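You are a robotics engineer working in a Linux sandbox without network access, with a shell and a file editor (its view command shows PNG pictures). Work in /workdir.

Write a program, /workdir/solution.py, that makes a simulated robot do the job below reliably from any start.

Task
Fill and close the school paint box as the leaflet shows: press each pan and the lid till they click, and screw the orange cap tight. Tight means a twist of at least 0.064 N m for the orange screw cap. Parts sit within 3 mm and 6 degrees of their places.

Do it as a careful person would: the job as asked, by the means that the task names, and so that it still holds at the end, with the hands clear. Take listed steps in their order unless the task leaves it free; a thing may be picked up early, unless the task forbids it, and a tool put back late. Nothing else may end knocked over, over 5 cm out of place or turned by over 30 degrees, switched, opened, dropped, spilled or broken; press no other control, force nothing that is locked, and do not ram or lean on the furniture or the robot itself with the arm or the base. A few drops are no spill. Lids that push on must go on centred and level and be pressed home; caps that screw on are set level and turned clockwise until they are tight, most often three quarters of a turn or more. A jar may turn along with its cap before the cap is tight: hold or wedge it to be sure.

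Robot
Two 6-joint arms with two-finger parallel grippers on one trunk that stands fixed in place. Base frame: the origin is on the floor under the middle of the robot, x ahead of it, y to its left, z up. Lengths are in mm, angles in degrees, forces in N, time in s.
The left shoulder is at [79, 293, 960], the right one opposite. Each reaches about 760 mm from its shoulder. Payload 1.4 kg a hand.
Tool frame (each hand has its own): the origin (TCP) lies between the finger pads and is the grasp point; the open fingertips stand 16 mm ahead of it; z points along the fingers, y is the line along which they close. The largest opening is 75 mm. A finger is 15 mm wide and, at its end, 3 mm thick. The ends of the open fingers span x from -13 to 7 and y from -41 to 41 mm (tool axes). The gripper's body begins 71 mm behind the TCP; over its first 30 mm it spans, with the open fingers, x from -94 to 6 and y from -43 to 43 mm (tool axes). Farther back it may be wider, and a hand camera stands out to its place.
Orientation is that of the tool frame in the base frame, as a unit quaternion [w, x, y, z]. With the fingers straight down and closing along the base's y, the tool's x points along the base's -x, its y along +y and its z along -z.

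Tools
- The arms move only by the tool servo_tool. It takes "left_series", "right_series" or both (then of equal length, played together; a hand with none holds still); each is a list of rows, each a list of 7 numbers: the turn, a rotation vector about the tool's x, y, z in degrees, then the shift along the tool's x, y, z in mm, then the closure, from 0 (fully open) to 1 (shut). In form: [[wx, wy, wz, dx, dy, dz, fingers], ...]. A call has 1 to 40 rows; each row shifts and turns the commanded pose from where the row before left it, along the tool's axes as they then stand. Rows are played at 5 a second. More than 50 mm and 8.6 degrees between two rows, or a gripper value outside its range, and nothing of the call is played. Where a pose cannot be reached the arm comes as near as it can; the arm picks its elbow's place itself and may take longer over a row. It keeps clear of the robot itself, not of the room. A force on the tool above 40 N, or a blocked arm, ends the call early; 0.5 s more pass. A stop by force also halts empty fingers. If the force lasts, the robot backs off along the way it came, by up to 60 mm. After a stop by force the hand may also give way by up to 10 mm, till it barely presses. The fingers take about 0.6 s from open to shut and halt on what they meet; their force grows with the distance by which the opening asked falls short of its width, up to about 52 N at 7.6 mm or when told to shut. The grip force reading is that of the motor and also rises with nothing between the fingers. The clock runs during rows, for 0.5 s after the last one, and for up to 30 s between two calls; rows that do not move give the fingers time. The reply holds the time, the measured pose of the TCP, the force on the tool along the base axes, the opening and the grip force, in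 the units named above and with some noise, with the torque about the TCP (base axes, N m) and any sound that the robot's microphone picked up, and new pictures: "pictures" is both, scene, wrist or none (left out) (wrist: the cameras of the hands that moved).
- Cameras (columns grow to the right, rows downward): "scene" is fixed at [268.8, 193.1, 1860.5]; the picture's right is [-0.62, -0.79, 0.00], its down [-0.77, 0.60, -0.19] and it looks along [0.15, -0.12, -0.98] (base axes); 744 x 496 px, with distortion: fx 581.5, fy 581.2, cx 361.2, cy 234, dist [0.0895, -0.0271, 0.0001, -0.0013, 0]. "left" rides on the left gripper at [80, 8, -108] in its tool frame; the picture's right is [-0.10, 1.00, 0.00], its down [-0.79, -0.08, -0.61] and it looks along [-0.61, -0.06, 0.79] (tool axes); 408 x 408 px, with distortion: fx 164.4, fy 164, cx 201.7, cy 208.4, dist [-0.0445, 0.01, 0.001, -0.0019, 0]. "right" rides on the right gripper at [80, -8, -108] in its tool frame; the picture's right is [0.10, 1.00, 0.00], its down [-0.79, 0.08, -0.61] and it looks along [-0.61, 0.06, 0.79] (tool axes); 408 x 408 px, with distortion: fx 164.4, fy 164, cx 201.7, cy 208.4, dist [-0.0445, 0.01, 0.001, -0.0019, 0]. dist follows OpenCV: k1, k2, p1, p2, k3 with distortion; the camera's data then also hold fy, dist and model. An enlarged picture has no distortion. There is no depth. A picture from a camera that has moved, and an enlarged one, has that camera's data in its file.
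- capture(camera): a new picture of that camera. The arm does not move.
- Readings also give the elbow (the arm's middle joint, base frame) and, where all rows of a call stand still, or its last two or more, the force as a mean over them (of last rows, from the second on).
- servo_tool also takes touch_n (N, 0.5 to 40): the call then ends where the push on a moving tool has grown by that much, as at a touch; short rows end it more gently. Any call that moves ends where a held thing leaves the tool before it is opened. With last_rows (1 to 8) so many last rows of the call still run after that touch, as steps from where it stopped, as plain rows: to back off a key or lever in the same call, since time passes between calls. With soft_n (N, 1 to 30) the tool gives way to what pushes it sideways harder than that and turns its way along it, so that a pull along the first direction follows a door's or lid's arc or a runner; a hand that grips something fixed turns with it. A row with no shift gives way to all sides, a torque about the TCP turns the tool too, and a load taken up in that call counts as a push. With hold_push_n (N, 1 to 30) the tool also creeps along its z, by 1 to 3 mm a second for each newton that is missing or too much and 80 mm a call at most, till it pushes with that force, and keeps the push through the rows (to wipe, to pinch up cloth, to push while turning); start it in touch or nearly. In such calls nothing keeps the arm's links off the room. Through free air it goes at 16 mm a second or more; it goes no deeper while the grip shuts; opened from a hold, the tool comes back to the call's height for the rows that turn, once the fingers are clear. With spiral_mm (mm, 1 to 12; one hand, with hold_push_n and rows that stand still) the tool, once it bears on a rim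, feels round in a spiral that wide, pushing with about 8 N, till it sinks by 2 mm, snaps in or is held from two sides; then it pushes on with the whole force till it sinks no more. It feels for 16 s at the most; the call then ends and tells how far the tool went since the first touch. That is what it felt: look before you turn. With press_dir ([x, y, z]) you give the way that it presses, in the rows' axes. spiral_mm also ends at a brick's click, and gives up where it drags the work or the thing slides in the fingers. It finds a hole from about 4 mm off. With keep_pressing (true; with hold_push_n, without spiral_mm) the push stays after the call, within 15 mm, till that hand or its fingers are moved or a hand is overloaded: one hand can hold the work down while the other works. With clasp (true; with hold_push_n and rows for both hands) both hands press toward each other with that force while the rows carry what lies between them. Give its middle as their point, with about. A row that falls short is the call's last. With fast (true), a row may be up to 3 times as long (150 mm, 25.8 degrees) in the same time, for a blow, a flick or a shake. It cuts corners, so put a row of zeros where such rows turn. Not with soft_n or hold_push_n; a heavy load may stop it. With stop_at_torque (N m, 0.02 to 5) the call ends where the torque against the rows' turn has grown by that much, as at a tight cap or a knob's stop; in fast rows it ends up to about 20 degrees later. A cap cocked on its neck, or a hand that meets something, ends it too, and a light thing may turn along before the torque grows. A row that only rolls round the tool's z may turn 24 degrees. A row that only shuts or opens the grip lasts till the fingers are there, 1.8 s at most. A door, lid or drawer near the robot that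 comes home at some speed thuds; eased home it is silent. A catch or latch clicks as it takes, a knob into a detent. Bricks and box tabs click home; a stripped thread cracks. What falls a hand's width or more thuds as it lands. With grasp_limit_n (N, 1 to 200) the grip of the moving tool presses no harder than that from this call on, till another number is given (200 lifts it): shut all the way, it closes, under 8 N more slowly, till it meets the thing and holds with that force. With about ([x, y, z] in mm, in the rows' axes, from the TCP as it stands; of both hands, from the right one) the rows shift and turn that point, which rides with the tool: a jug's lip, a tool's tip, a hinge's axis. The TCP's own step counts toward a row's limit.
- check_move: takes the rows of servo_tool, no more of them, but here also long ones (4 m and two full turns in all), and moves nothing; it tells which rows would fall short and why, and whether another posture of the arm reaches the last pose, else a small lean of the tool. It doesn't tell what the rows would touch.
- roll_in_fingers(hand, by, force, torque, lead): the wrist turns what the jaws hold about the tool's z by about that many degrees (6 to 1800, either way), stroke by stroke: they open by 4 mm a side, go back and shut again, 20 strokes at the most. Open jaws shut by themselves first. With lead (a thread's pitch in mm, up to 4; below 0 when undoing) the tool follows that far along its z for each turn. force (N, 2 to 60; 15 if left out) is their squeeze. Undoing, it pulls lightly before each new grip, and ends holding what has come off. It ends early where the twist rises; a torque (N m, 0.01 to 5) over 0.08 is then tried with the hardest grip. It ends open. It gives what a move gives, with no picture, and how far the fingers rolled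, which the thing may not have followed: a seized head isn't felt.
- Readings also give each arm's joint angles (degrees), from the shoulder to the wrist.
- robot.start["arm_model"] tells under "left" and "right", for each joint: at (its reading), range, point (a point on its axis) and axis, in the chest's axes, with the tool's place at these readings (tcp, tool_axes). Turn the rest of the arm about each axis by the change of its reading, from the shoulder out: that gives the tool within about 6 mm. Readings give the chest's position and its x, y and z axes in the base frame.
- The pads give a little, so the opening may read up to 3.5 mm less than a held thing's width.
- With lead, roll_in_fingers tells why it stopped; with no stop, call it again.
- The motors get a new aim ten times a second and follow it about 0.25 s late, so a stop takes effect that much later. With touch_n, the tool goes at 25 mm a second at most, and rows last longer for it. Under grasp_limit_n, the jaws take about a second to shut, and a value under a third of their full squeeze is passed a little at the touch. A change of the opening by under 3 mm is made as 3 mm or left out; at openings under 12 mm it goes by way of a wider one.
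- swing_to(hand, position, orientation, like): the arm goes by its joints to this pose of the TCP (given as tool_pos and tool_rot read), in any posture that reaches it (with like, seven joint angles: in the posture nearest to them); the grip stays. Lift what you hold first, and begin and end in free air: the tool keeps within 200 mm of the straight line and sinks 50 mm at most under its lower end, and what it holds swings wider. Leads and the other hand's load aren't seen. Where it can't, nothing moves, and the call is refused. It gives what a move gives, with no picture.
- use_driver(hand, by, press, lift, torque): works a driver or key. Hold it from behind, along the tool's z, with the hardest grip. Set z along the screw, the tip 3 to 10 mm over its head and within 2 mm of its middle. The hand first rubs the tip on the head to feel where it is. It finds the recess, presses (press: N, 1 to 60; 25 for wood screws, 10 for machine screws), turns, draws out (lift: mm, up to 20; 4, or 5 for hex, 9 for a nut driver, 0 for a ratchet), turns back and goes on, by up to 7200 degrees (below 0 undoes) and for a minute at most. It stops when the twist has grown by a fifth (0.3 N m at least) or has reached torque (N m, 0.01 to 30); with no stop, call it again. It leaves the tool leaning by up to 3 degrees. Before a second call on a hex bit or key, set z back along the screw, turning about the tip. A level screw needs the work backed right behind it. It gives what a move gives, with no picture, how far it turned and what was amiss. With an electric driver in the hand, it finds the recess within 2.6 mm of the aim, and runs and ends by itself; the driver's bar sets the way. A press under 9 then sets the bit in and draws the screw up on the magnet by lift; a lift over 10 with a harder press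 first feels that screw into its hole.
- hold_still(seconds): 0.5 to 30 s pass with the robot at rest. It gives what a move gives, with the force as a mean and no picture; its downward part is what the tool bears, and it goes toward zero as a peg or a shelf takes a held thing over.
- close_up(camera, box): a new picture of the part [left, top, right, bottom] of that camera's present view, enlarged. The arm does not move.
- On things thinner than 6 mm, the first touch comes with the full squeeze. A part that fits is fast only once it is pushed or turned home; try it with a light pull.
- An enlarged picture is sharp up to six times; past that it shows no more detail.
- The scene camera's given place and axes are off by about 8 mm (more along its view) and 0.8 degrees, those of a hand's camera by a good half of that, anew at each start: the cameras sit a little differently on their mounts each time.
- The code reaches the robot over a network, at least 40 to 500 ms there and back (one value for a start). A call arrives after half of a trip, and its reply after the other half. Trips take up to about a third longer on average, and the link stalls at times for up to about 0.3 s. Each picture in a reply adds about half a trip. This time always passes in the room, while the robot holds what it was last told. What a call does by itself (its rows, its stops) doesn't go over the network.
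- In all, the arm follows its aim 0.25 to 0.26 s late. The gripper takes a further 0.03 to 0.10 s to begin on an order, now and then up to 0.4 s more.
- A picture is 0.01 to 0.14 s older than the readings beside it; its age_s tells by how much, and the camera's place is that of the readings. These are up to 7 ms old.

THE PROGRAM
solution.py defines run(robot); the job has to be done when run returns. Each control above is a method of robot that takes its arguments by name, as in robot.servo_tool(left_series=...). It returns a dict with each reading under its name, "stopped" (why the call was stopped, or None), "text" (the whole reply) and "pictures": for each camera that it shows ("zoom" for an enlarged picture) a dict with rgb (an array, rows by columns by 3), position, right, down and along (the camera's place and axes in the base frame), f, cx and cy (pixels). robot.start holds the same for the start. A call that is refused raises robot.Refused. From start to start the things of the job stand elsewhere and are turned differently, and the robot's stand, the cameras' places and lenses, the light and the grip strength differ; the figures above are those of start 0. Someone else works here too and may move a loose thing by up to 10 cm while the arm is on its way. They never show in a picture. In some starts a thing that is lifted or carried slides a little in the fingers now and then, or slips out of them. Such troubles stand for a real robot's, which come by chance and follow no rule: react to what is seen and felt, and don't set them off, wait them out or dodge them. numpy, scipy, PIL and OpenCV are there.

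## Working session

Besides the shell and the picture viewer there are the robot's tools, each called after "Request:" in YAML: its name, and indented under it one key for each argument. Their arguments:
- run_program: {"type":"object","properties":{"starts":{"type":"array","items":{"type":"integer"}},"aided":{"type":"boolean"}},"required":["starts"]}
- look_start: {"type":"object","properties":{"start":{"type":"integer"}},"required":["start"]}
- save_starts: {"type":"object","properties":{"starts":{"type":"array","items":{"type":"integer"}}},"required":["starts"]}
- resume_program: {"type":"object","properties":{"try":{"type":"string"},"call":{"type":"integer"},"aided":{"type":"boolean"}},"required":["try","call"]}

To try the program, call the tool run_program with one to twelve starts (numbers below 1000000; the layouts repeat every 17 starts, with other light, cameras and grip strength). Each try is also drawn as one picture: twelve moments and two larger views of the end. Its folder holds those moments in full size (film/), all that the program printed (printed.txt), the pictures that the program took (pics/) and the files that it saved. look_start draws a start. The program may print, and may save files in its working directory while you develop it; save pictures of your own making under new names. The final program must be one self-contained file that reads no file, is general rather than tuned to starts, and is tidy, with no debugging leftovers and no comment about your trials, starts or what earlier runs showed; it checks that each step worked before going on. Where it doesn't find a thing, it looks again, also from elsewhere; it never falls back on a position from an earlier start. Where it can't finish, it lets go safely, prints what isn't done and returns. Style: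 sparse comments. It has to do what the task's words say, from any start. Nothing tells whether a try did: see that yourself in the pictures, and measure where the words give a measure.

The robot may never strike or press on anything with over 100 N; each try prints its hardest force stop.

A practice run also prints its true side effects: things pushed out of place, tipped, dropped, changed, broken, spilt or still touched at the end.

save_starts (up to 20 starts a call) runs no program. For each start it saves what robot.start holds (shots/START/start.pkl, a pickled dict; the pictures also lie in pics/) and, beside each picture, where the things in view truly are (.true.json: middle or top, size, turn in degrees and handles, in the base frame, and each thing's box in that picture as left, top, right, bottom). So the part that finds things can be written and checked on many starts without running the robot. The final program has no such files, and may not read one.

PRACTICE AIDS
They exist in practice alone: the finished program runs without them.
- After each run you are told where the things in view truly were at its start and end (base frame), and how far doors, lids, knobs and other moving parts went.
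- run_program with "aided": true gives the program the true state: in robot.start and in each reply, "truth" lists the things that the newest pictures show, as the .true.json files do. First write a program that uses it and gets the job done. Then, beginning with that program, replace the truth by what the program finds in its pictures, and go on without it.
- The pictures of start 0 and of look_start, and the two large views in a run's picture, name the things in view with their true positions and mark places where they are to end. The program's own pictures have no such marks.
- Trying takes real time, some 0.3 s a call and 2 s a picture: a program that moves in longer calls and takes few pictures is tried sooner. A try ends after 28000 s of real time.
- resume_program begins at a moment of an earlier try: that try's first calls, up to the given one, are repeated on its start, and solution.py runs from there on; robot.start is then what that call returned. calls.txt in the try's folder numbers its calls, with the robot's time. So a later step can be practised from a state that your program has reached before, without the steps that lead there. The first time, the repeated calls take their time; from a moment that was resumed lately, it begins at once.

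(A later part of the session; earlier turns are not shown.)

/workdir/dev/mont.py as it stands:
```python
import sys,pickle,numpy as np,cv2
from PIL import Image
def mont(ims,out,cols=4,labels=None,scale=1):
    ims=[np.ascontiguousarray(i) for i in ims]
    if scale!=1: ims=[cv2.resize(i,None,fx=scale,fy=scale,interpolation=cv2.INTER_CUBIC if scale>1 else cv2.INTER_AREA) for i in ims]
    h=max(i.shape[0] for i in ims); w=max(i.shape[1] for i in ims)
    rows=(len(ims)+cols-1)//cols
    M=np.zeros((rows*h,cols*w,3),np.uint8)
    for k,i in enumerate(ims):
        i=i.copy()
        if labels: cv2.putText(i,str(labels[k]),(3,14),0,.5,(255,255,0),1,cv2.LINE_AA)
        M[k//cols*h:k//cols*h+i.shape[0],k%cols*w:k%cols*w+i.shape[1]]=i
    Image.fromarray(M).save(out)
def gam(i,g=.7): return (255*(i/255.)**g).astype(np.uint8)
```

```bash
cd /workdir; cat src/50_arm.py src/55_grasp.py src/57_steps.py src/58_plan.py
```

```text
# ---------------------------------------------------------------- one arm

STIFFNESS = np.array([80e3, 80e3, 80e3, 10e3, 10e3, 10e3])  # N mm per radian
JOINT_LOW, JOINT_HIGH = np.array([[-100, -25, 25, -76, -75, -113], [100, 100, 160, 76, 75, 113]]) * DEG
# The corners of the gripper's body and of its camera, and how far each has to stay from the middle of the trunk.
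BULK = np.r_[corners((-96, -46, -105), (8, 46, -66)), corners((80, -20, -124), (101, 20, -99))]
KEEP_OFF = np.repeat((175.0, 152.0), 8)


def camera_pose(pic):
    axes = Rotation.from_matrix(np.transpose([pic["right"], pic["down"], pic["along"]]))
    return pose(axes.as_matrix(), pic["position"])


def between(a, b, shares):
    step, shares = gap(a, b), np.asarray(shares)[:, None]
    return pose(Rotation.from_rotvec(shares * step[3:]).as_matrix() @ a[:3, :3], a[:3, 3] + shares * step[:3])


def rows_between(hand, a, b):
    """The fewest rows that lead straight from one joint command to another."""
    for n in itertools.count(1):
        qs = np.linspace(a, b, n + 1)
        tools = chain(hand, qs)[0]
        steps = inv(tools[:-1]) @ tools[1:]
        shifts, turns = steps[:, :3, 3], log(steps) / DEG
        if norm(shifts).max() < 49 and norm(turns).max() < 8.5:
            return list(zip(qs[1:], np.c_[turns, shifts]))


class Arm:
    """Moves and looks with one arm. Poses given to it are true ones, in the box's frame.

    To the shared list clicks it adds 1 for each catch that it hears take, and -1 for each that lets go.
    """

    def __init__(self, robot, hand, box, clicks):
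        self.robot, self.hand, self.clicks = robot, hand, clicks
        self.note(robot.start)
        self.aim, self.asked = self.q, self.opening
        self.goal, self.trim, self.adrift, self.parked = self.q, np.zeros(6), True, False
        self.cal = Calibration(hand, box, inv(self.read) @ camera_pose(robot.start["pictures"][hand]))

    def note(self, reply):
        w, x, y, z = reply[self.hand + "_tool_rot"]
        self.read = pose(Rotation.from_quat([x, y, z, w]).as_matrix(), reply[self.hand + "_tool_pos"])
        self.q = joints(self.hand, self.read)[0]
        self.opening = reply[self.hand + "_gripper_width"]
        self.reply = reply
        self.listen(reply)

    def listen(self, reply):
        heard = " ".join(line for line in reply["text"].splitlines() if line.startswith("heard"))
        self.clicks += [1 if sound == "snap" else -1 for sound, _ in itertools.groupby(re.findall("snap|pop", heard))]

    def clicked_since(self, count):
        return self.clicks[count:][-1:] == [1]

    @property
    def tool(self):
        return self.cal.tool(self.q)

    def room(self, tool):
        """Joint readings for tool poses, and the margin to the arm's limits (mm or degrees; below 0: out of reach)."""
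        q, spare = self.cal.joints(tool)
        bulk = apply(chain(self.hand, q)[0], BULK)[..., :2]
        trunk = (norm(np.maximum(abs(bulk) - (0, 260), 0)) - KEEP_OFF).min(-1)
        return q, np.min([np.minimum(q - JOINT_LOW, JOINT_HIGH - q).min(-1) / DEG, spare, trunk], 0)

    def play(self, qs, opening=None, may_stop=False, **options):
        """Runs through these joint commands, one a row. If it may stop, returns why it did, or None."""
        self.asked = self.asked if opening is None else opening
        closure = float(np.clip(1 - self.asked / OPEN, 0, 1))
        path = [row for a, b in zip([self.aim, *qs], qs) for row in rows_between(self.hand, a, b)]
        for part in batches(path, 40):
            rows = [[*step.round(5).tolist(), closure] for _, step in part]
            self.note(self.robot.servo_tool(**{self.hand + "_series": rows}, **options))
            self.aim = part[-1][0]
            misses = np.array(re.findall(r"short by ([\d.]+) mm and ([\d.]+) deg", self.reply["text"]), float)
            self.adrift |= misses.size > 0
            stop = self.reply["stopped"] or ("out of reach" if (misses > 6).any() else None)
            if stop:
                self.aim, self.goal, self.trim, self.adrift = self.q, self.q, np.zeros(6), True
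                if may_stop:
                    return stop
                raise Setback(stop)
        return None

    def anchor(self):
        """Sets the commanded pose outright: at the start and after a stop it is known only roughly."""
        x, y, z, w = Rotation.from_matrix(self.read[:3, :3]).as_quat().tolist()
        with contextlib.suppress(self.robot.Refused):
            reply = self.robot.swing_to(hand=self.hand, position=self.read[:3, 3].tolist(), orientation=[w, x, y, z],
                                        like=self.reply[self.hand + "_joint angles"])
            self.aim, self.goal, self.trim, self.adrift = self.q, self.q, np.zeros(6), False
            self.note(reply)

    def follow(self, qs, opening=None, rest=1, **options):
        self.goal = qs[-1]
        return self.play(np.r_[qs, [qs[-1]] * rest].reshape(-1, 6) + self.trim if rest else qs + self.trim,
                         opening, **options)

    def line(self, start, end, pace):
        step = gap(start, end)
        n = int(max(norm(step[:3]) / pace, norm(step[3:]) / (7 * DEG))) + 1
        return self.cal.joints(between(start, end, np.arange(1, n + 1) / n))[0]

    def slide(self, *tools, pace=20, **options):
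        """Goes straight from pose to pose, by pace mm a row."""
        stops = (self.cal.tool(self.goal),) + tools
        return self.follow(np.concatenate([self.line(a, b, pace) for a, b in zip(stops, stops[1:])]), **options)

    def settle(self, within=0.7, tries=3):
        """Makes up for what the soft joints fall short of their goal."""
        before = np.inf
        for _ in range(tries):
            distance, angle = norm(gap(self.tool, self.cal.tool(self.goal)).reshape(2, 3))
            if distance < within and angle < 0.8 * DEG:
                break
            if distance > max(18, before - 4):
                self.goal, self.trim = self.q, np.zeros(6)
                raise Setback("something holds the arm up")
            self.trim, before = self.trim + min(0.8, 14 / distance) * (self.goal - self.q), distance
            self.follow([self.goal])

    def nudge(self, step):
        """Adds a small step to all commands that follow."""
        tool = self.cal.tool(self.goal)
        self.trim = self.trim + self.cal.joints(moved(tool, step))[0] - self.cal.joints(tool)[0]

    def load(self, force, at, moment=(0, 0, 0)):
        """How far beyond its goal each joint must be sent for the tool to push with this force at a point."""
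        wrench = np.r_[force, moment + np.cross(at - self.cal.tool(self.goal)[:3, 3], force)]
        return jacobian(self.hand, self.goal).T @ wrench / STIFFNESS

    def press(self, at, forces):
        """Pushes down at a point, harder and harder, until something clicks."""
        goal, trim, count = self.goal, self.trim, len(self.clicks)
        for force in forces:
            self.goal = goal
            self.trim = trim + self.load(-force * Z, at)
            self.follow([goal], rest=2, may_stop=True)
            if self.clicked_since(count):
                break
        self.goal, self.trim = self.q, np.zeros(6)

    def dip(self, height, depth=0.0):
        """Rises by height and sinks slowly to depth below the goal: then friction acts alike each time."""
        tool = self.cal.tool(self.goal)
        levels = np.r_[np.multiply(height, (0.5, 1, 1))[:3 * (height > 0)], np.arange(height - 1.5, -depth, -1.5), -depth]
        self.follow(self.cal.joints(pose(tool[:3, :3], tool[:3, 3] + np.outer(levels, Z)))[0])

    def touch_down(self):
        for _ in range(6):
            height = self.tool[2, 3]
            self.slide(raised(self.cal.tool(self.goal), -5), pace=2.6)
            if height - self.tool[2, 3] < 2.5:
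                break

    def let_go(self, opening, push=0.7):
        """Takes all strain but a light push out of the arm, so that it drags nothing along, and opens the fingers."""
        self.goal = self.q
        self.trim = self.load(-push * Z, self.tool[:3, 3])
        self.follow([self.goal], rest=0, may_stop=True)
        for _ in range(3):
            self.grip(opening, 2, may_stop=True)
            if self.opening > opening - 1.5:
                break
        self.trim = np.zeros(6)

    def rise(self, height, **options):
        self.slide(backed(self.cal.tool(self.goal), height), pace=12, **options)

    def grip(self, opening, rows=1, **options):
        return self.play([self.aim] * rows, opening, **options)

    def look(self, points=None, margin=0.0):
        """An enlarged picture that holds the points, or the whole view."""
        lens, box = self.robot.start["pictures"][self.hand], np.array([0, 0, 408, 408])
        if points is not None:
            local = apply(inv(self.cal.camera(self.q)), np.reshape(points, (-1, 3)))
            depth = np.maximum(local[:, 2:], 20)
            flat = np.clip(local[:, :2] / depth, -1.5, 1.5)
            uv = flat * (1 + lens["dist"][0] * (flat ** 2).sum(1, keepdims=True)) * lens["f"] + (lens["cx"], lens["cy"])
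            pad = margin * lens["f"] / depth * (1 + (flat ** 2).sum(1, keepdims=True))
            low, high = np.clip((uv - pad).min(0), 0, 408), np.clip((uv + pad).max(0), 0, 408)
            half = np.clip((high - low).max() / 2, 34, 204)
            middle = np.clip((low + high) / 2, half, 408 - half)
            box = np.r_[middle - half, middle + half]
        reply = self.robot.close_up(camera=self.hand, box=[int(b) for b in box])
        self.listen(reply)
        pic = reply["pictures"]["zoom"]
        q = joints(self.hand, camera_pose(pic) @ inv(self.cal.seat))[0]
        view = View(pic, self.cal.camera(q))
        view.q, view.arm, view.tool, view.opening = q, self, self.cal.tool(q), self.opening
        view.block_fingers(view.tool, self.opening)
        return view

    def travel(self, tool, terrain, carried=None, opening=None, above=35.0):
        """Goes to a pose in free air. An empty hand that is stopped on the way rises and sets out once more."""
        self.cal.unpin()
        for last in (carried is not None, True):
            if self.adrift:
                self.anchor()
            self.trim = np.zeros(6)
            if not self.follow(self.route(tool, terrain, carried, opening, above), opening, may_stop=not last):
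                return
            self.slide(moved(self.tool, (25, 0, 50)), may_stop=True)

    def route(self, tool, terrain, carried, opening, above):
        """The way by the joints to a pose, with the shoulder raised to stay above everything."""
        end = self.cal.joints(tool)[0]
        rough = self.cal.tool(self.goal + np.linspace(0, 1, 30)[:, None] * (end - self.goal))
        steps = gap(rough[:-1], rough[1:])
        n = int(np.maximum(norm(steps[:, :3]) / 40, norm(steps[:, 3:]) / (8 * DEG)).sum()) + 2
        qs = self.goal + np.linspace(0, 1, n + 1)[:, None] * (end - self.goal)
        points = hand_points(max(self.asked, opening or 0))
        points = points if carried is None else np.r_[points, carried]
        swept = apply(self.cal.tool(qs), points)
        clear = terrain.clearance(swept)
        way = np.r_[0, np.cumsum(norm(np.diff(swept, axis=0)).max(1))]
        wanted = np.minimum(above, np.minimum(clear[0] + 0.5 * way, clear[-1] + 0.5 * (way[-1] - way)))
        lift = np.maximum(wanted - clear, 0)
        lift[1:-1] = np.maximum(lift, 0.6 * ndimage.maximum_filter1d(lift, 3))[1:-1]
        qs[:, 1] -= lift / np.maximum(norm(chain(self.hand, qs)[0][:, :2, 3] - arm_root(self.hand)[:2]) - 60, 120)
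        return qs[1:]

    def vantages(self, target, distance, terrain, slant=20.0, above=25.0):
        """Tool poses that see the target slant degrees off the fingers' direction, their lines of sight and costs."""
        yaw, tilt = np.meshgrid(np.arange(-135, 136, 15), np.arange(-30, 46, 7.5))
        turns = facing(yaw.ravel(), tilt.ravel())
        spot = self.cal.seat[:3, 3] + distance * (rot(Y, -slant * DEG) @ Z)
        tools = pose(turns, target - turns @ spot)
        q, margin = self.room(tools)
        good = (margin > 0) & (terrain.clearance(apply(tools, hand_points(self.asked))) > above)
        sight = unit(target - (tools @ self.cal.seat)[:, :3, 3])
        return tools[good], sight[good], abs(q - self.goal).max(-1)[good] / (300 * DEG) + 1.2 * np.exp(-margin[good] / 10)

    def find_fingers(self):
        """Learns the camera's seat from the open fingers in its picture."""
        mount = self.cal.mount()
        view = self.look(apply(self.tool, finger_sections(OPEN)[:, :3].reshape(-1, 3)), 6)
        view.cam, view.clear[2:-2, 2:-2] = mount, 1
        shift = carry_over(view.eye, np.zeros(3))
        outline = finger_outline(OPEN)
        fit = Fit(lambda *_: outline, [view], np.eye(4), shift @ np.diag(sigmas(5, 0.4) ** 2) @ shift.T,
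                  (8, 6, 4, 3, 2, 1, 0.7, 0.5))
        if fit.share > 0.65:
            self.cal.add_mount(inv(fit.pose) @ mount, shift.T @ fit.info @ shift / 2)
        return fit.share > 0.65

    def find_box(self, view, edges, learn=True):
        """Corrects the view's camera pose by the box's edges in it. Returns whether they were found."""
        shift = carry_over(view.eye, np.zeros(3))
        doubt = shift @ self.cal.doubt(view.q) @ shift.T
        fit = Fit(lambda *_: edges, [view], np.eye(4), 4 * doubt, (4, 3, 2, 1, 1))
        if fit.share < 0.85 and fit.count > 150:
            for start in box_guesses(view, 50, 2.0)[:3]:
                wide = Fit(lambda *_: edges, [view], start, 9 * doubt + np.diag(sigmas(4, 1) ** 2), (8, 6, 4, 2, 1, 1), np.eye(4))
                fit = max(fit, wide, key=lambda f: f.support)
        view.fit = fit
        if fit.share < (0.5 if norm(fit.pose[:3, 3]) < 8 else 0.75) or fit.support < 60:
            return False
        shift = carry_over(view.eye, fit.pose[:3, 3])
        view.cam = inv(fit.pose) @ view.cam
        if learn and fit.share > 0.7:
            self.cal.add_camera(view.q, view.cam, shift.T @ fit.info @ shift)
        view.tool = view.cam @ inv(self.cal.mount())
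        return True


# ---------------------------------------------------------------- ways to hold a part

PAD = np.array([(x, 0, z) for z in np.arange(TIP - 0.5, 3, -1.0) for x in np.arange(-16, 6, 1.0)
                if np.interp(-z, -FINGER[:, 0], FINGER[:, 1]) < x < 5])
NIP = np.array([0, 0, TIP - 4.5])
TURN_STEP = 7.5
YAWS, TILTS = np.arange(-180, 180, 15), np.arange(-37.5, 53, TURN_STEP)
RESTS = turned_up(np.r_[np.eye(3), -np.eye(3)], 15)  # row 6 * yaw + face


def tightness(clearance):
    return np.where(clearance > 1, 2 * np.exp(-(np.maximum(clearance, 1) - 1) / 1.5), np.inf)


def settling(shape, up):
    """For directions in a part's frame that point up: the face that ends on top, and a cost for the fall onto it."""
    reach = np.sort(abs(up) / shape.half, -1)
    axis = (abs(up) / shape.half).argmax(-1)
    face = axis + 3 * (np.take_along_axis(up, axis[..., None], -1)[..., 0] < 0)
    slope, tall = reach[..., 1] / reach[..., 2], shape.half[axis] / shape.half.min()
    gentle = (slope < 0.56) & (tall < 2.7) & (abs(up) @ shape.half < shape.half[axis] + 12.5)
    return face, np.where(gentle, 3 * slope + 0.5 * (tall - 1), np.inf), slope < 0.01


class Grasps:
    """Tool poses in a part's frame that pinch its body, with the width held and a cost for a poor hold.

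    The stances are the pairs of a grasp and a tilt of the hand with which the part can be put on flat ground.
    """

    def __init__(self, shape):
        rows = [row for face in shape.pieces[0].faces() for row in self.pinches(shape, *face)]
        self.tools, self.widths, self.costs = map(np.array, zip(*rows))
        self.kinds = np.array([np.argmax(angle_between(RESTS, rest, shape.turns) < DEG) for rest in RESTS], np.uint8)
        hands, holds = facing(0, TILTS), inv(self.tools)
        turns = hands @ holds[:, None, :3, :3]
        face, fall, level = settling(shape, turns[..., 2, :])
        hull = np.concatenate(shape.hulls)
        lowest = np.concatenate([(apply(some, hull) @ hands[:, 2].T).min(1) for some in batches(holds, 300)])
        cost = fall + tightness((hand_points(30) @ hands[:, 2].T).min(0) - lowest)
        self.grasp, self.tilt = pairs = np.nonzero(np.isfinite(cost))
        self.stance_costs, self.level = cost[pairs].astype(np.float32), level[pairs]
        faces, nearest = face[pairs], np.zeros(len(self.grasp), int)
        for k in range(6):
            nearest[faces == k] = k + 6 * np.einsum("pij,rij->pr", turns[pairs][faces == k], RESTS[k::6]).argmax(1)
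        self.rests = self.kinds[(nearest + 6 * YAWS[:, None] // 15) % len(RESTS)]

    @staticmethod
    def pinches(shape, axis, width, flat):
        close, u, v = np.roll(np.eye(3), -axis, 0)
        spots = [0 * X] + [way * k for way in (u, v, -u, -v) for k in abs(way) @ flat - np.arange(-1, 8, 1.5) if k > 1]
        sides = (1,) if (shape.turns @ close @ close).min() < -0.99 else (1, -1)
        hand = hand_points(width)
        for side, angle in itertools.product(sides, np.arange(0, 360, TURN_STEP) * DEG):
            ahead = rot(close, angle) @ u
            turn = np.c_[np.cross(side * close, ahead), side * close, ahead]
            for spot in spots + [-ahead * k for k in (-3, 2, 5, 8, 11)]:
                pad = (PAD - NIP) @ turn.T + spot
                touch = np.clip((flat - abs(pad)).min(1) / 2 + 0.5, 0, 1)
                middle = touch @ pad / max(touch.sum(), 1)
                cost = 3 * max(0, 1 - touch.sum() / min(90, 2 * (flat @ u) * (flat @ v))) + norm(middle[:2]) / 8
                if cost < 2.6:
                    tool = pose(turn, shape.pieces[0].centre + spot - turn @ NIP)
                    points = apply(tool, hand)
                    if not any((abs(points - piece.centre) < piece.half + (1, 1, 3)).all(1).any() for piece in shape.solids[1:]):
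                        yield tool, width, cost


grasps_of = functools.cache(Grasps)


def way_out(tool):
    """The direction nearest to straight up in which the open fingers can leave a part."""
    closing = tool[..., :3, 1]
    return unit(Z - closing * closing[..., 2:])


def backed(tool, distance):
    return pose(tool[..., :3, :3], tool[..., :3, 3] + distance * way_out(tool))


def strain(arm, tools, widths, terrain, gaps, spare=0.0):
    """The cost of having the tool at these poses: infinite if out of reach or if the hand does not fit in.

    The hand has to fit with the jaws opened past the widths by each of the gaps but the last, which is only wished for.
    """
    layout = tools.shape[:-2]
    tools, widths = tools.reshape(-1, 4, 4), np.broadcast_to(widths, layout).ravel()
    cost = np.full(len(tools), np.inf)
    for width in np.unique(widths):
        hands = [hand_points(min(width + extra, OPEN)) for extra in gaps]
        for some in batches(np.flatnonzero((widths == width) & (tools[:, 2, 2] < -0.5)), 500):
            margin = arm.room(tools[some])[1] - spare
            some, margin = some[margin > 0], margin[margin > 0]
            *needed, wished = (terrain.clearance(apply(tools[some], hand)) for hand in hands)
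            cost[some] = (tightness(np.min(needed, 0)) + np.minimum(tightness(wished) / 2, 1.2) + 2 * np.exp(-margin / 5)
                          + 2 * (1 + tools[some, 2, 2]) + 4 * abs(tools[some, 2, 1]))
    return cost.reshape(layout)


# ---------------------------------------------------------------- the leaflet's steps

# goal: the part's pose in the box; depth: how far it goes into its place; grip: the squeeze that it is held with.
Step = collections.namedtuple("Step", "name shape goal depth grip")
ACROSS = rot(Z, np.pi / 2)
STEPS = [Step(colour + " pan", PAN, pose(ACROSS, (x, y, 12.5)), 5, 40)
         for colour, (x, y) in zip(PAINTS, itertools.product(PAN_ROWS, PAN_COLUMNS))]
STEPS += [Step("water well", WELL, pose(None, (39, -88, 16.5)), 9.2, 25),
          Step("cap", CAP, pose(None, (39, -88, 30)), 6.5, 15),
          Step("brush", BRUSH, pose(rot(X, -np.pi / 2), (BRUSH_LINE, 28, 16.4)), 8, 15),
          Step("eraser", ERASER, pose(ACROSS, (-51, -88, 11.4)), 5, 15),
          Step("dabber", DABBER, pose(ACROSS, (-9, -88, 13)), 6, 8),
          Step("lid", LID, pose(None, (0, 0, 26.3)), 3.3, 50)]
CLICKING = (PAN, LID)


# ---------------------------------------------------------------- planning transfers

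TRANSFER = 3.5  # the cost of picking a part up once more
# place: the part's pose; grasp: the tool's pose in its frame; hold: its pose in tool axes once it is pinched.
Pick = collections.namedtuple("Pick", "cost arm place grasp hold width")


def slant(tools, shape=None):
    """The cost of fitting a part in with the hand leaning, when the camera sees the box at a flat angle."""
    return (np.arccos(np.clip(-tools[..., 2, 2], -1, 1)) / DEG / (25 if shape is LID else 30)) ** 3


def free_spots(terrain, shape, near, most=14):
    """Places on the board with room to put a part down, beginning with those nearest to a point."""
    room = int(norm(np.sort(shape.half)[1:])) + 7
    spots = grid(BOARD[0] + min(room, 85), BOARD[1] - (room, min(room, 85)), 0, 6.0).reshape(-1, 3)
    spots = spots[terrain.widened(room).at(spots) < 1]
    spots, kept = spots[np.argsort(norm(spots - near))], []
    while len(spots) and len(kept) < most:
        kept.append(spots[0])
        spots = spots[norm(spots - spots[0]) > 35 + 4 * len(kept)]
    return np.reshape(kept, (-1, 3))


class Plan:
    """The cheapest chain of transfers that takes a part to its goal.

    On the way the part may be put down on the board, to be turned over or taken up by the other hand.
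    togo holds the cost that remains from each free spot and way of resting there.
    """

    def __init__(self, arms, terrain, shape, goal, shunned):
        self.arms, self.shape, self.grasps = arms, shape, grasps_of(shape)
        self.terrain, self.roomy, self.goals = terrain, terrain.widened(3), goal @ pose(shape.turns)
        ground = Terrain(np.maximum(terrain.height, shunned.height))
        self.spots = free_spots(ground, shape, apply(inv(arms[0].cal.box), [(430, 0, 752)])[0])
        grasps, turns = self.grasps, facing(YAWS[:, None], TILTS)
        tools = self.goals[:, None] @ grasps.tools
        self.finish = np.array([(strain(arm, tools, grasps.widths, terrain, (1, 7), 2) + slant(tools, shape)).min(0) for arm in arms])
        tools = pose(turns, self.spots[:, None, None] + 16 * Z - turns @ NIP)
        hands = np.stack([strain(arm, tools, grasps.widths.max(), self.roomy, (10, 16), 6) for arm in arms], 1).astype(np.float32)
        self.togo, level = np.full((len(self.spots), len(RESTS)), np.inf, np.float32), grasps.level
        for _ in range(4):
            put = np.full((len(arms), len(grasps.grasp)), np.inf)
            for hand, togo in zip(hands, self.togo):
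                put = np.minimum(put, (hand[..., grasps.tilt] + togo[grasps.rests]).min(1))
            self.onward = self.best_for_grasps(put + grasps.stance_costs)
            held = (np.minimum(self.finish, self.onward) + grasps.costs + TRANSFER)[:, grasps.grasp] + grasps.stance_costs
            for hand, togo in zip(hands, self.togo):
                taken = (hand[..., grasps.tilt[level]] + held[:, None, level].astype(np.float32)).min(0)
                np.minimum.at(togo, grasps.rests[:, level].ravel(), taken.ravel())

    def best_for_grasps(self, costs):
        best = np.full(self.finish.shape, np.inf)
        for row, values in zip(best, costs):
            np.minimum.at(row, self.grasps.grasp, values)
        return best

    def first_grasp(self, place, direct=True, shun=()):
        """The best way to pick the part up, with less room to spare if need be."""
        later = (np.minimum(self.finish, self.onward) if direct else self.onward) + self.grasps.costs
        for margin in (3, 1, 0):
            pick = self.pick(place, self.terrain.widened(margin), later, shun)
            if np.isfinite(pick.cost):
                return pick
        raise Failure(f"no hand can take the {self.shape.name} to its place")

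    def pick(self, place, terrain, later, shun):
        """Where the part is hard to get at, the hand may come in a little askew. It shuns the grasps that failed."""
        grasps, places, options = self.grasps, place @ pose(self.shape.turns), []
        square = places[:, None] @ grasps.tools
        for twist, lean in itertools.product((0, -5, 5, -10, 10), (0, -2.5, 2.5)):
            turns = rot(Z, twist * DEG) @ square[..., :3, :3] @ rot(Y, lean * DEG)
            tools = pose(turns, square[..., :3, 3] + (square[..., :3, :3] - turns) @ NIP)
            now = np.array([strain(arm, tools, grasps.widths, terrain, (0, 7, 14)) for arm in self.arms])
            costs = now + later[:, None] + abs(twist) / 8
            for arm, failed in shun:
                costs[self.arms.index(arm)] += 0.5 + 2.5 * np.exp(-(norm(turns - failed[:3, :3]).max(-1) / 0.4) ** 2)
            best = side, turn, k = np.unravel_index(costs.argmin(), costs.shape)
            options.append(Pick(costs[best], self.arms[side], places[turn], inv(places[turn]) @ tools[turn, k],
                                inv(grasps.tools[k]), grasps.widths[k]))
            if len(options) == 1 and now[best] < 3.5 and np.isfinite(costs[best]):
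                break
        return min(options, key=lambda option: option.cost)

    def to_goal(self, arm, hold, width):
        """The cost of taking the held part to its goal, and its pose there."""
        tools = self.goals @ inv(hold)
        costs = strain(arm, pose(None, Z) @ tools, width, self.terrain, (0, 7), -3) + slant(tools, self.shape)
        return costs.min(), self.goals[costs.argmin()]

    def to_spot(self, part):
        """The cost of going on by way of the board, and the held part's pose as it is put down there."""
        arm, hold, width = part.holder, part.hold, part.width
        closing = hold[1, :3]
        turns = RESTS[:, None] @ rot(closing, np.arange(-45, 46, TURN_STEP) * DEG)
        face, fall, _ = settling(self.shape, turns[..., 2, :])
        rest, lean = np.nonzero((face == np.arange(len(RESTS))[:, None] % 6) & np.isfinite(fall) & (abs(turns @ closing)[..., 2] < 0.3))
        turns = turns[rest, lean]
        heights = -(turns[:, 2] @ np.concatenate(self.shape.hulls).T).min(1)
        places = pose(turns, self.spots[:, None] + heights[:, None] * Z)
        costs = strain(arm, places @ inv(hold), width, self.roomy, (0, 10, 16), 2) + fall[rest, lean]
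        costs += np.minimum(self.togo[:, self.grasps.kinds[rest]], 99)
        if not np.isfinite(costs).any():
            return np.inf, part.pose
        return costs.min(), places[np.unravel_index(costs.argmin(), costs.shape)]
```

```bash
cd /workdir; cat src/60_bench.py src/35_terrain.py src/30_box.py src/25_hand.py
```

```text
# ---------------------------------------------------------------- the bench and what is on it

IN_FRONT = (500.0, 40.0, 752.0)  # the middle of the table area in which the box is looked for


class Part:
    """A loose part: where it lies, or which arm holds it and how, and the colours seen of its paint."""

    def __init__(self, shape, place):
        self.shape, self.pose = shape, place
        self.holder, self.width, self.home, self.paints = None, 0.0, False, []
        self.hold, self.first_hold, self.taken_hold = None, None, None

    @property
    def spot(self):
        return self.pose[:3, 3]

    @property
    def shortfall(self):
        """How much narrower than the part the opening of the hand that holds it is."""
        return self.width * (1 - self.shape.squash) - self.holder.opening

    def cover(self, terrain):
        for hull in self.shape.hulls:
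            terrain.add(apply(self.pose, hull))

    @property
    def paint(self):
        return np.median(self.paints, 0)

    @property
    def looks_white(self):
        return bool(self.paints) and min(PAINTS, key=lambda name: paint_distance(self.paint, PAINTS[name])) == "white"

    def unlikeness(self, other):
        return paint_distance(self.paint, other.paint) if self.paints and other.paints else 0.1

    def note_paint(self, view, place):
        paint = paint_seen(view, place) if self.shape is PAN and place[2, 2] > 0.7 else None
        if paint is not None:
            self.paints.append(paint)


class Bench:
    """Both arms, and what is known of the things in front of them."""

    def __init__(self, robot):
        self.robot, self.parts, self.clicks = robot, [], []
        self.arms = [Arm(robot, hand, pose(None, IN_FRONT), self.clicks) for hand in HANDS]
        self.fixed = furniture(pose(None, IN_FRONT))
        self.shunned = Terrain()  # where nothing is to be put down
        self.surveyed = False

    def terrain(self, without=None):
        terrain = self.fixed.copy()
        for part in self.parts:
            if part is not without and part.holder is None:
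                part.cover(terrain)
        return terrain

    def airspace(self):
        """The terrain with room to spare, raised everywhere while the place of some part is unknown."""
        terrain = self.terrain().widened(10)
        return Terrain(np.maximum(terrain.height, 30 if self.surveyed else 60)) if self.missing() else terrain

    def held(self):
        return next((part for part in self.parts if part.holder), None)

    def missing(self):
        have = collections.Counter(part.shape for part in self.parts)
        return list((collections.Counter(step.shape for step in STEPS) - have).elements())

    def park(self, arm):
        side = SIDE[arm.hand]
        if not arm.parked:
            arm.travel(inv(arm.cal.box) @ pose(facing(side * 50, 10), (245, side * 520, 930)), self.airspace(), opening=OPEN)
        arm.parked = True

    def use(self, arm):
        for other in self.arms:
            if other is not arm:
                self.park(other)
        arm.parked = False
        return arm

    def nearest_arm(self, point):
        return self.arms[int(apply(self.arms[0].cal.box, [point])[0, 1] < 0)]

    def go_and_see(self, arm, point, distance, earlier=()):
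        """Takes the arm to where it sees the point, steeply and unlike the earlier lines of sight."""
        terrain, options = self.airspace(), []
        for scale, slant in itertools.product((1, 1.3, 1.7), (20, 5)):
            tools, sight, cost = arm.vantages(point, scale * distance, terrain, slant)
            cost += 3 * (1 + sight[:, 2]) + 1.2 * (scale - 1) + (slant < 20) * 0.1
            for before in earlier:
                cost += 2 * np.exp(-(norm(sight - before) / 0.4) ** 2)
            options += zip(cost, tools, sight)
        if not options:
            raise Failure("there is no place to look from")
        _, tool, sight = min(options, key=lambda option: option[0])
        with contextlib.suppress(Setback):
            self.use(arm).travel(tool, terrain, opening=OPEN)
        return sight

    def landmarks(self, view):
        """The edges of the box and of the pans that have clicked into it, as far as no part hides them."""
        pans = [part for part in self.parts if part.home and part.shape is PAN]
        frames = BOX_EDGES
        for pan in pans:
            frames = frames[(abs(frames.points - pan.spot)[:, :2] > np.divide(PAN_SLOT, 2) + 0.5).any(1)]
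        cakes = [PAN.edges(view, pan.pose).placed(pan.pose) for pan in pans]
        edges = Edges.join([frames] + [cake[cake.points[:, 2] > 17.5][::2] for cake in cakes])
        for part in self.parts:
            place = view.tool @ part.hold if part.holder is view.arm else part.pose
            if norm(place[:2, 3]) < 220:
                edges = edges[~part.shape.hides(place, view.eye, edges.points + 0.7 * unit(view.eye - edges.points))]
        return edges

    def sight_box(self, arm, middle=None, radius=0.0, learn=True):
        """A picture of the box, with the camera's pose corrected by it if view.sure.

        A picture of just a part of it also pins the arm's calibration there.
        """
        view = arm.look(corners((-62, -110, 10), (62, 110, 10)), 5) if middle is None else arm.look(middle, radius)
        view.sure = arm.find_box(view, self.landmarks(view), learn)
        if view.sure and middle is not None:
            arm.cal.pin(view.q, view.cam)
        return view

    def landmarks_seen(self, view):
        """Those landmarks that show in a view, and those that should but do not."""
        edges, _, _, strength = find_steps(view, self.landmarks(view), 0.7)
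        return edges[strength > 3.5 * view.grain], edges[strength <= 3.5 * view.grain]

    def covered_spots(self, view):
        """Points in the box where something unknown hides the landmarks, each with a score."""
        lost = self.landmarks_seen(view)[1].points
        near = norm(lost[:, None] - lost) < 18
        return [(some.sum() / 30, view.on_plane(view.pixels(lost[some].mean(0))[0], 20)) for some in near]

    def locate_box(self):
        earlier = []
        for arm, shift in zip(self.arms * 3, (0, 0, 150, -150, 300, -300)):
            earlier.append(self.go_and_see(arm, shift * Y, 380, earlier))
            wide = arm.look(shift * Y, 260)
            for guess in box_guesses(wide, 200 + abs(shift), 3.0):
                close = arm.look(apply(guess, corners((-62, -110, 10), (62, 110, 10))), 25)
                fit = Fit(lambda *_: BOX_EDGES, [close], guess, sigmas(15, 4), (10, 8, 6, 4, 2, 1, 1))
                if fit.share > 0.75 and fit.support > 100:
                    box = pose(None, IN_FRONT + fit.pose[:3, 3] * (1, 1, 0))
                    for each in self.arms:
                        each.cal.box = box
                    self.fixed = furniture(box)
                    return
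        raise Failure("the box was not found")

    def start_up(self):
        for arm in self.arms:
            self.park(arm)
            arm.find_fingers()
        self.locate_box()
        for arm in self.arms:
            earlier = []
            for distance in (260, 200, 380, 200, 260):
                earlier.append(self.go_and_see(arm, 0 * X, distance, earlier))
                self.sight_box(arm)
            if len(arm.cal.sightings) < 3:
                raise Failure(f"the {arm.hand} camera does not make out the box")

    def views_of(self, point, distance, radius, count=2):
        """Pictures of a point from several sides. In the box, its landmarks are masked out."""
        arm, earlier, views = self.nearest_arm(point), [], []
        for _ in range(count):
            earlier.append(self.go_and_see(arm, point, distance, earlier))
            pinned = over_box(point) and self.sight_box(arm, point, 110).sure
            views.append(arm.look(point, radius))
            if pinned:
                marks = self.landmarks_seen(views[-1])[0]
                for spot, along in zip(marks.points, marks.along):
                    views[-1].block([spot - 2 * along, spot + 2 * along], 0.2)
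        return views

    def add(self, shape, views, fit):
        """Takes a part into the list, unless it is there already."""
        if any(norm(part.spot - fit.pose[:3, 3]) < 12 for part in self.parts):
            return
        part = Part(shape, fit.pose)
        for k, view in enumerate(views):
            part.note_paint(view, fit.seen_by(view, k))
        if shape not in self.missing():
            twins = [other for other in self.parts if other.shape is shape and not other.home]
            if not twins:
                return
            self.parts.remove(min(twins, key=part.unlikeness))
        self.parts.append(part)

    def inspect(self, point):
        views = self.views_of(point, 210, 42)
        found = identify(views, point)
        if found:
            self.add(found[0], views, found[1])

    def explained(self, point):
        """Whether a known part accounts for edges around this point."""
        return any((abs(apply(inv(part.pose), [point])[0]) < part.shape.half + 9 * (not part.home)).all() for part in self.parts)

    def scan(self, points, least=0.35, earlier=()):
        """Looks at the table around these points, and inspects what it finds there until no part is missing."""
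        tiles, spots = [], []
        for point in points:
            arm = self.nearest_arm(point)
            self.go_and_see(arm, point, 300, earlier)
            view = self.sight_box(arm) if norm(point) < 300 else None
            if view and view.sure and norm(point) < 120 and self.surveyed:
                spots += self.covered_spots(view)
            tiles.append((arm.look(point, 125), point))
        for view, _ in tiles:
            view.cam = view.arm.cal.camera(view.q)
        for shape in STREAKS:
            streaks = [streak(view, point, 150, *STREAKS[shape][:2]) for view, point in tiles if shape in self.missing()]
            for length, place in sorted(streaks, key=lambda found: -found[0])[:3]:
                if length and shape in self.missing():
                    radius = norm(shape.half) + 15
                    views = self.views_of(place[:3, 3], 2 * radius, radius)
                    fit = fit_long(shape, views, place[:3, 3])
                    if fit and fit.share > 0.55:
                        self.add(shape, views, fit)
        spots += [(score * (0.6 if point[0] < -232 else 1), point) for view, middle in tiles
                  for score, point in enclosed_spots(view, middle, 150) if -260 < point[0] < 165 and not over_box(point, 12)]
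        queue = []
        for score, point in sorted(spots, key=lambda spot: -spot[0]):
            if score > least and not self.explained(point) and all(norm(point - other) > 24 for other in queue):
                queue.append(point)
        count = len(self.missing())
        for point in sorted(queue[:count], key=lambda p: p[1]) + queue[count:count + 8]:
            if any(shape in SKETCHES for shape in self.missing()) and not self.explained(point):
                self.inspect(point)

    def survey(self):
        """Searches the whole table, each time from other places, until all parts are found."""
        for shift, least, earlier in ((0, 0.35, ()), (75, 0.25, [-Z]), (-40, 0.2, [unit(X - Z)])):
            if self.missing():
                rows = [y + shift for y in (380, 230, 80, -80, -230, -380)] + [-455] * (shift > 0)
                self.scan([np.array([x, y, 0.0]) for y in rows for x in (-145, 40)], least, earlier)
        if self.missing():
            raise Failure("not found: " + ", ".join(shape.name for shape in self.missing()))
        self.surveyed = True

    def look_in_box(self, part):
        """Measures the pose of a part that is in the box about where it was thought to be. Returns whether it is."""
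        shape, terrain, radius = part.shape, self.terrain(part), norm(part.shape.half) + 18
        views, model = self.views_of(part.spot, max(210, 2 * radius), radius, 3), unhidden(shape, terrain)
        fit = seat_fit(shape, terrain, views, part.pose)
        if fit.share < 0.8:
            starts = [track(shape, view, part.pose, sigmas(3, 5), axis, model).pose for view in views for axis in (X, Y, Z)]
            fit = max((Fit(model, views, start, sigmas(4, 8), (4, 3, 2, 1, 0.7), slack=0.3) for start in [part.pose] + starts),
                      key=lambda each: each.merit)
        found = fit.share > 0.6 * shape.clarity
        part.pose = fit.pose if found else part.pose
        return found

    def look_again(self, part):
        """Finds a part anew that is not, or may not be, as it was last seen."""
        point = part.spot * (1, 1, 0) + (18 if over_box(part.spot) else 6) * Z
        if over_box(point) and part in self.parts and self.look_in_box(part):
            return
        self.parts = [other for other in self.parts if other is not part]
        if part.shape in SKETCHES:
            self.inspect(point)
        for offsets in ([0 * X], [90 * Y, -90 * Y]):
            if self.missing():
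                self.scan([point * (1, 1, 0) + offset for offset in offsets])
        self.survey()

    def part_for(self, step):
        """The part that a step asks for. Pans are told apart by matching all their colours at once."""
        parts = [part for part in self.parts if part.shape is step.shape and not part.home]
        if step.shape is not PAN:
            return parts[0]
        names = list(PAINTS)[-len(parts):]
        costs = [[paint_distance(part.paint, PAINTS[name]) ** 2 if part.paints else 0 for part in parts] for name in names]
        return parts[linear_sum_assignment(costs)[1][0]]


# ---------------------------------------------------------------- what stands on the table

TABLE = -12.0
BOARD = np.array([[-155.0, -415.0], [125.0, 415.0]])


class Terrain:
    """The height of the table and of all that is on it, on a millimetre grid."""

    LOW, SIZE = np.array([-480, -720]), np.array([800, 1440])

    def __init__(self, height=None):
        self.height = np.full(self.SIZE, TABLE, np.float32) if height is None else height

    def copy(self):
        return Terrain(self.height.copy())

    def add(self, points):
        cells = (np.asarray(points)[:, :2] - self.LOW).round().astype(np.int32)
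        low, high = np.clip(cells.min(0), 0, self.SIZE), np.clip(cells.max(0) + 1, 0, self.SIZE)
        patch = self.height[low[0]:high[0], low[1]:high[1]]
        if patch.size:
            cover = cv2.fillConvexPoly(np.zeros(patch.shape, np.uint8), cv2.convexHull((cells - low)[:, ::-1].copy()), 1)
            np.maximum(patch, np.max(np.asarray(points)[:, 2]), out=patch, where=cover > 0)

    def widened(self, margin, steps=0, drop=0.0):
        """Everything grown sideways by margin, then by further steps of 2 mm that each lie lower by drop."""
        height = cv2.dilate(self.height, np.ones((2 * margin + 1,) * 2, np.uint8))
        for _ in range(steps):
            height = np.maximum(height, cv2.dilate(height, np.ones((5, 5), np.uint8)) - drop)
        return Terrain(height)

    def at(self, points):
        cells = np.clip((points[..., :2] - self.LOW + 0.5).astype(np.int32), 0, self.SIZE - 1)
        return self.height[cells[..., 0], cells[..., 1]]

    def clearance(self, points):
        return (points[..., 2] - self.at(points)).min(-1)


def furniture(box):
    """The fixed things around the empty box, whose pose in the base frame is given."""
    terrain = Terrain()
    terrain.add(corners((*BOARD[0], 0), (*BOARD[1], 0)))
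    for height in range(0, 300, 10):  # the leaflet leans back on its stand
        terrain.add(corners((150 + height / 2, -320, 0), (320, 320, height + 10)))
    terrain.add(apply(inv(box), corners((-200, -520, 0), (150, 520, 895))))  # the robot's trunk
    for hand in HANDS:
        terrain.add(apply(inv(box), arm_root(hand) + corners((-55, -55, 0), (55, 55, 80))))
    terrain.add(corners((*-BOX_HALF, 0), (*BOX_HALF, 6)))
    for side, (near, far) in itertools.product((-1, 1), (((72, -120), BOX_HALF), ((-75, 117), BOX_HALF))):
        terrain.add(corners((*near, 0), (*far, 12)) * (side, side, 1))
    for centre, size, kind in box_tops():
        if kind > 0:
            terrain.add(centre + corners((*-size / 2, 0), (*size / 2, 0)))
    return terrain


# ---------------------------------------------------------------- the box

PAN_ROWS, PAN_COLUMNS = (42.0, -14.0), 96.0 - 28 * np.arange(6)
PAN_SLOT = (33.0, 23.0)
FRAMES = {"well": ((39.0, -88.0, 13.1), (35.2, 35.2)),
          "dabber": ((-9.0, -88.0, 10.0), (28.0, 38.0)),
          "eraser": ((-51.0, -88.0, 9.0), (20.0, 42.0))}
BRUSH_LINE = -53.0
POSTS = [((BRUSH_LINE, y, 20.0), (16.0, 3.0)) for y in (107.5, -51.5)] + \
        [((BRUSH_LINE + side * 6.5, y, 19.0), (3.0, 6.0)) for y in (58.0, -2.0) for side in (-1, 1)]


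def box_tops():
    """The top faces of the white frames, as (centre, size, 1 for a face or -1 for a hole in it)."""
    tops = [((x, 26.0, 10.0), (39.0, 173.0), 1) for x in PAN_ROWS]
    tops += [((x, y, 10.0), PAN_SLOT, -1) for x in PAN_ROWS for y in PAN_COLUMNS]
    for centre, size in FRAMES.values():
        tops += [(centre, np.add(size, 4), 1), (centre, size, -1)]
    return [(np.array(c), np.array(s), k) for c, s, k in tops + [(c, s, 1) for c, s in POSTS]]


BOX_EDGES = Edges.join([Edges.rectangle(c, s, k, 4.0, 0.5) for c, s, k in box_tops()])
BOX_HALF = np.array([75.0, 120.0])


def over_box(point, margin=0.0):
    return bool((abs(point[:2]) < BOX_HALF + margin).all())


def grid(low, high, height, cell):
    xs, ys = np.meshgrid(np.arange(low[0], high[0], cell), np.arange(low[1], high[1], cell), indexing="ij")
    return np.stack([xs, ys, np.full(xs.shape, height)], -1)


def top_view(view, points):
    """The picture's colours at a grid of points, and where these are in sight."""
    uv, depth = view.pixels(points)
    return view.sample(view.rgb, uv), (view.sample(view.clear, uv) > 0.99) & (depth > 20)


def box_guesses(view, reach, cell):
    """Likely poses of the box within reach of where it is thought to be, by its blue and white pattern."""
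    half = BOX_HALF + 15
    rgb, seen = top_view(view, grid(-half - reach, half + reach, 9, cell))
    if not seen.any():
        return []
    blue = np.clip((rgb[..., 2] - rgb[..., 0]) / (rgb[..., 2] + rgb[..., 0] + 8), 0, 0.5)
    blue = cv2.GaussianBlur(((blue - blue[seen].mean()) * seen).astype(np.float32), (0, 0), 1)
    guesses = []
    for yaw, scale in itertools.product(np.arange(-9, 10, 3) * DEG, (0.93, 1, 1.07)):
        spots = (grid(-half, half, 0, cell) @ rot(Z, yaw))[..., :2] / scale
        pattern = (abs(spots) < BOX_HALF).all(-1).astype(np.float32)
        for centre, size, kind in box_tops():
            pattern[(abs(spots - centre[:2]) < size / 2 + kind).all(-1)] = kind < 0
        pattern = cv2.GaussianBlur(pattern, (0, 0), 2 / cell) - 0.6 * cv2.GaussianBlur(pattern, (0, 0), 12 / cell)
        match = cv2.matchTemplate(blue, (pattern - pattern.mean()) / pattern.std(), cv2.TM_CCORR)
        spot = np.r_[np.multiply(np.unravel_index(match.argmax(), match.shape), cell) - reach, 0]
        guesses.append((match.max(), pose(rot(Z, yaw), view.eye + (spot - view.eye) / scale)))
    return [guess for _, guess in sorted(guesses, key=lambda g: -g[0])[:5]]


# ---------------------------------------------------------------- the gripper's shape

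OPEN, TIP = 75.0, 16.0
# Cross-sections of a finger in tool axes: z, least x, greatest x, thickness.
FINGER = np.array([[16, -4.3, 5, 3.3], [9, -11.1, 5.5, 4.3], [2, -17.1, 6, 5.1], [-8, -23.8, 6.7, 6.3],
                   [-22, -32.2, 7.5, 9], [-35, -60, 8, 14], [-57, -96, 8, 21]])


def finger_sections(opening):
    """Corner points of both fingers: side, section, corner, xyz."""
    return np.array([[corners((x0, side * opening / 2, z), (x1, side * (opening / 2 + thick), z))[::2]
                      for z, x0, x1, thick in FINGER] for side in (-1, 1)])


def finger_outline(opening):
    """The open fingers' outline as their own camera sees it."""
    lines = []
    for side, finger in zip((-1, 1), finger_sections(opening)):
        back, front = finger[:5, 0], finger[:4, 3]
        lines += [Edges.line(a, b, Z - X, -1, 2.5) for a, b in zip(back, back[1:])]
        lines += [Edges.line(a, b, side * Y, -1, 1.5) for a, b in zip(front, front[1:])]
        lines += [Edges.line(finger[0, 2], finger[0, 0], Z, -1, 1.8), Edges.line(finger[0, 2], finger[0, 3], Z, -1, 1)]
    return Edges.join(lines)


def hand_points(opening):
    """Points all over the side of the hand that comes near things: fingers, body, camera and wrist."""
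    sections = finger_sections(opening)
    levels = np.r_[16:2:-3.5, 2:-22:-6, -22:-58:-11.6]
    shares = np.interp(-levels, -FINGER[:, 0], np.arange(len(FINGER)))
    low, part = np.minimum(shares.astype(int), len(FINGER) - 2), shares[:, None, None]
    rings = sections[:, low] * (1 - part + low[:, None, None]) + sections[:, low + 1] * (part - low[:, None, None])
    flanks = (rings[:, :, :2] + rings[:, :, 2:]) / 2
    body = list(itertools.product((-96, -70, -44, -18, 8), (-46, -28, -9, 9, 28, 46), (-66,)))
    body += list(itertools.product((-96, -44, 8), (-46, 46), (-105, -165)))
    camera = list(itertools.product((30, 55, 78, 101), (-20, -7, 7, 20), (-99,)))
    camera += list(itertools.product((101,), (-20, 0, 20), (-124,)))
    return np.r_[rings.reshape(-1, 3), flanks.reshape(-1, 3), body, camera]
```

```bash
cd /workdir; cat runs/036_start177/trace.txt | cut -c1-170 | head -90; cat dev/p4.py; cat dev/v5.py; cat dev/lib.py
```

```text
[17|4]    box l True 0.99 781 [ 4.4 -9.7 -1.2 -1.6  2.  -1.5]
[22|5]    box l True 0.97 767 [ 0.5  3.  -0.9  1.3  0.8 -0. ]
[25|6]    box l True 0.99 791 [ 0.5 -0.7 -0.7 -0.3 -0.2  0.1]
[28|7]    box l True 0.89 666 [ 0.4  0.2  0.3 -0.1 -0.   0.1]
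[32|8]    box l True 0.98 756 [-0.9 -0.7  0.1 -0.1 -0.1 -0.2]
[43|9]    box r True 0.98 760 [11.  -3.9 -0.2  0.4 -1.  -0.9]
[46|10]    box r True 0.96 767 [-1.4  2.2  0.7  0.3 -0.2  0.1]
[51|11]    box r True 0.99 792 [-0.2 -0.2 -1.3  0.1 -0.3 -0. ]
[57|12]    box r True 0.98 792 [-0.7  1.7  0.4  0.  -0.   0.2]
[62|13]    box r True 0.95 792 [-0.1 -0.3  0.1 -0.   0.  -0. ]
[62|13]  scan 12 ['pan', 'pan', 'pan', 'pan', 'pan', 'pan', 'pan', 'pan', 'pan', 'pan', 'pan', 'pan', 'well', 'cap', 'brush', 'eraser', 'dabber', 'lid']
[78|16]    box l True 0.99 787 [-0.9 -0.5 -0.1  0.  -0.1 -0.1]
[81|18]    box l True 0.99 104 [ 0.2  0.9 -0.3  0.1  0.   0.1]
[84|20]    box l True 0.99 792 [-0.7  0.1 -0.1 -0.  -0.  -0.1]
[87|22]    box l True 0.99 568 [ 0.2  0.7 -0.1 -0.   0.   0.1]
[91|24]    box l True 0.98 713 [-1.  -1.4 -0.6 -0.1  0.1 -0.2]
[94|26]    box l True 0.98 548 [-0.2 -0.1 -0.4 -0.   0.1  0.1]
[102|28]    box r True 0.98 538 [-1.4  0.5 -0.7 -0.1  0.   0.2]
[106|30]    box r True 0.99 484 [-0.7  0.7 -0.1 -0.  -0.   0.1]
[140|39]   identify [-127.5 -438.8    5. ] ('pan', 0.72, array([-127.6, -438.8,    0.5]), 90)
[150|41]   identify [ -15. -400.    5.] ('pan', 0.97, array([ -14.7, -399.1,    8.7]), 0)
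[157|43]   identify [ -63.8 -362.5    5. ] ('pan', 0.96, array([ -63. , -362.8,    8.7]), 1)
[163|45]   identify [-183.8 -357.5    5. ] ('pan', 0.79, array([-184.6, -354.4,   -4. ]), 1)
[172|47]   identify [  38.8 -345.     5. ] ('pan', 0.95, array([  38.8, -345.2,    9. ]), 0)
[178|49]   identify [ -43.8 -301.2    5. ] ('pan', 0.93, array([ -42.2, -304.8,    9.1]), 0)
[184|51]   identify [-152.5 -300.     5. ] ('pan', 0.95, array([-151.2, -300.6,    8.7]), 0)
[191|53]   identify [  70.  -298.8    5. ] ('pan', 0.87, array([  69.2, -301.1,    7.6]), 0)
[197|55]   identify [  16.2 -288.8    5. ] ('pan', 0.89, array([  17.6, -292.1,    8.5]), 0)
[204|57]   identify [ -58.8 -215.     5. ] ('pan', 0.93, array([ -58.4, -216.2,    8.9]), 0)
[210|59]   identify [-137.5 -208.8    5. ] ('pan', 0.97, array([-137. , -211.2,    8.5]), 0)
[216|61]   identify [  21.2 -197.5    5. ] ('pan', 0.89, array([  21.2, -199.3,    8.1]), 0)
[228|63]   identify [125.  -27.5   5. ] ('cap', 0.82, array([137.2, -31.6,  -4. ]), 42)
[238|65]   identify [-180.   178.8    5. ] ('well', 0.85, array([-175.3,  176.1,    6.7]), 25)
[245|67]   identify [  6.2 183.8   5. ] ('dabber', 0.91, array([  7.4, 183.9,   8.8]), 2)
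[255|69]   identify [-133.8  410.     5. ] ('eraser', 0.91, array([-133.6,  409.5,    8.9]), 178)
from p3 import *
from multiprocessing import Pool
def work(run):
    b=setup(run); out=f'{run} {b.arms[0].cal.box[:2,3].round()}: '; n=0; t0=time.time()
    for s in STEPS:
        p=b.part_for(s); sh=p.shape; out+=f'| {s.name[:3]} '
        for step in range(5):
            plan=Plan(b.arms,b.terrain(p),sh,s.goal,Terrain()); n+=1
            try: k=plan.first_grasp(p.pose)
            except Failure: out+='FAIL '; break
            a,H=k.arm,k.hold; c1,T1=plan.to_goal(a,H,k.width); p.holder,p.hold,p.width=a,H,k.width; c2,T2=plan.to_spot(p); p.holder=None
            sk=round(norm(log(H@k.grasp))/DEG); out+=f'{a.hand[0]}{k.width:.0f}:{tilt(k.place@k.grasp)}{f"~{sk}" if sk else ""}>'
            if c1<=c2: out+=f'G{tilt(T1@inv(H))}({k.cost:.0f}) '; break
            out+=f'{tilt(T2@inv(H))}({k.cost:.0f}) '; f=settling(sh,T2[2,:3])[0]; R=RESTS[f::6]; R=R[np.einsum('ij,rij->r',T2[:3,:3],R).argmax()]; p.pose=pose(R,(*T2[:2,3],sh.half[f%3]))
        p.pose,p.home=s.goal,True
    return out+f' n={n} t={time.time()-t0:.0f}'
if __name__=='__main__':
    with Pool(2) as pool:
        for o in pool.imap(work,sys.argv[1:]): print(o)
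from lib import *
L=load(glob.glob('runs/'+sys.argv[1])[0]+'/log.pkl'); idx=[]
for a in sys.argv[2:]:
    idx+=list(range(*map(int,a.split(':')))) if ':' in a else [int(a)]
ims=[]
for i in idx:
    l=L[i]; im=gam(cv2.imdecode(l['jpg'],1)[...,::-1].copy())
    for u in l.get('uv',[]):
        if abs(u).max()<2000: cv2.circle(im,tuple((u*16).round().astype(int).tolist()),12,(255,0,0),-1,cv2.LINE_AA,4)
    ims.append(im)
mont(ims,'pics/a.png',min(4,len(ims)),[f"{i} {L[i]['tag']} {L[i].get('share') or 0:.2f}" for i in idx])
import pickle,glob,sys,time,os
sys.path.insert(0,'/workdir/dev')
from mont import *
exec(compile(''.join(open(f).read() for f in sorted(glob.glob('/workdir/src/[0-9]*.py'))),'/workdir/dev/_all.py','exec'))
open('/workdir/dev/_all.py','w').write(''.join(open(f).read() for f in sorted(glob.glob('/workdir/src/[0-9]*.py'))))
np.set_printoptions(precision=2,suppress=True,linewidth=200)
def rtool(r,h):
    q=r[h+'_tool_rot']; return pose(Rotation.from_quat([*q[1:],q[0]]).as_matrix(),r[h+'_tool_pos'])
def pcam(p):
    return pose(Rotation.from_matrix(np.array([p['right'],p['down'],p['along']]).T).as_matrix(),p['position'])
def load(p): return pickle.load(open(p,'rb'))
def draw(view,edges,scale=2,col=(255,0,0),im=None,g=.7):
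    if im is None:
        im=gam(view.rgb.clip(0,255),g); im[view.clear<.5]=(im[view.clear<.5]*.7+[0,30,0]).astype('u1')
        im=cv2.resize(im,None,fx=scale,fy=scale,interpolation=cv2.INTER_CUBIC)
    if edges is not None:
      pts=edges.points if hasattr(edges,'points') else edges
      for u in view.pixels(pts)[0]:
        if abs(u).max()<5000: cv2.circle(im,tuple((((u+.5)*scale-.5)*16).round().astype(int).tolist()),16,col,-1,cv2.LINE_AA,4)
    return im
def dg(s): return np.r_[s[:3],s[3:]/DEG]
def lview(l,block=True):
    if 'rgb' not in l: l['rgb']=cv2.imdecode(l['jpg'],1)[...,::-1 if l.get('bgr') else 1].copy()
    v=View(dict(rgb=l['rgb'],f=l['f'],cx=l['centre'][0]+.5,cy=l['centre'][1]+.5),l['cam']); v.tool=l['tool']; v.opening=l['opening']; v.raw=l['rgb']
    if block: v.block_fingers(l['tool'],l['opening'])
    return v
```

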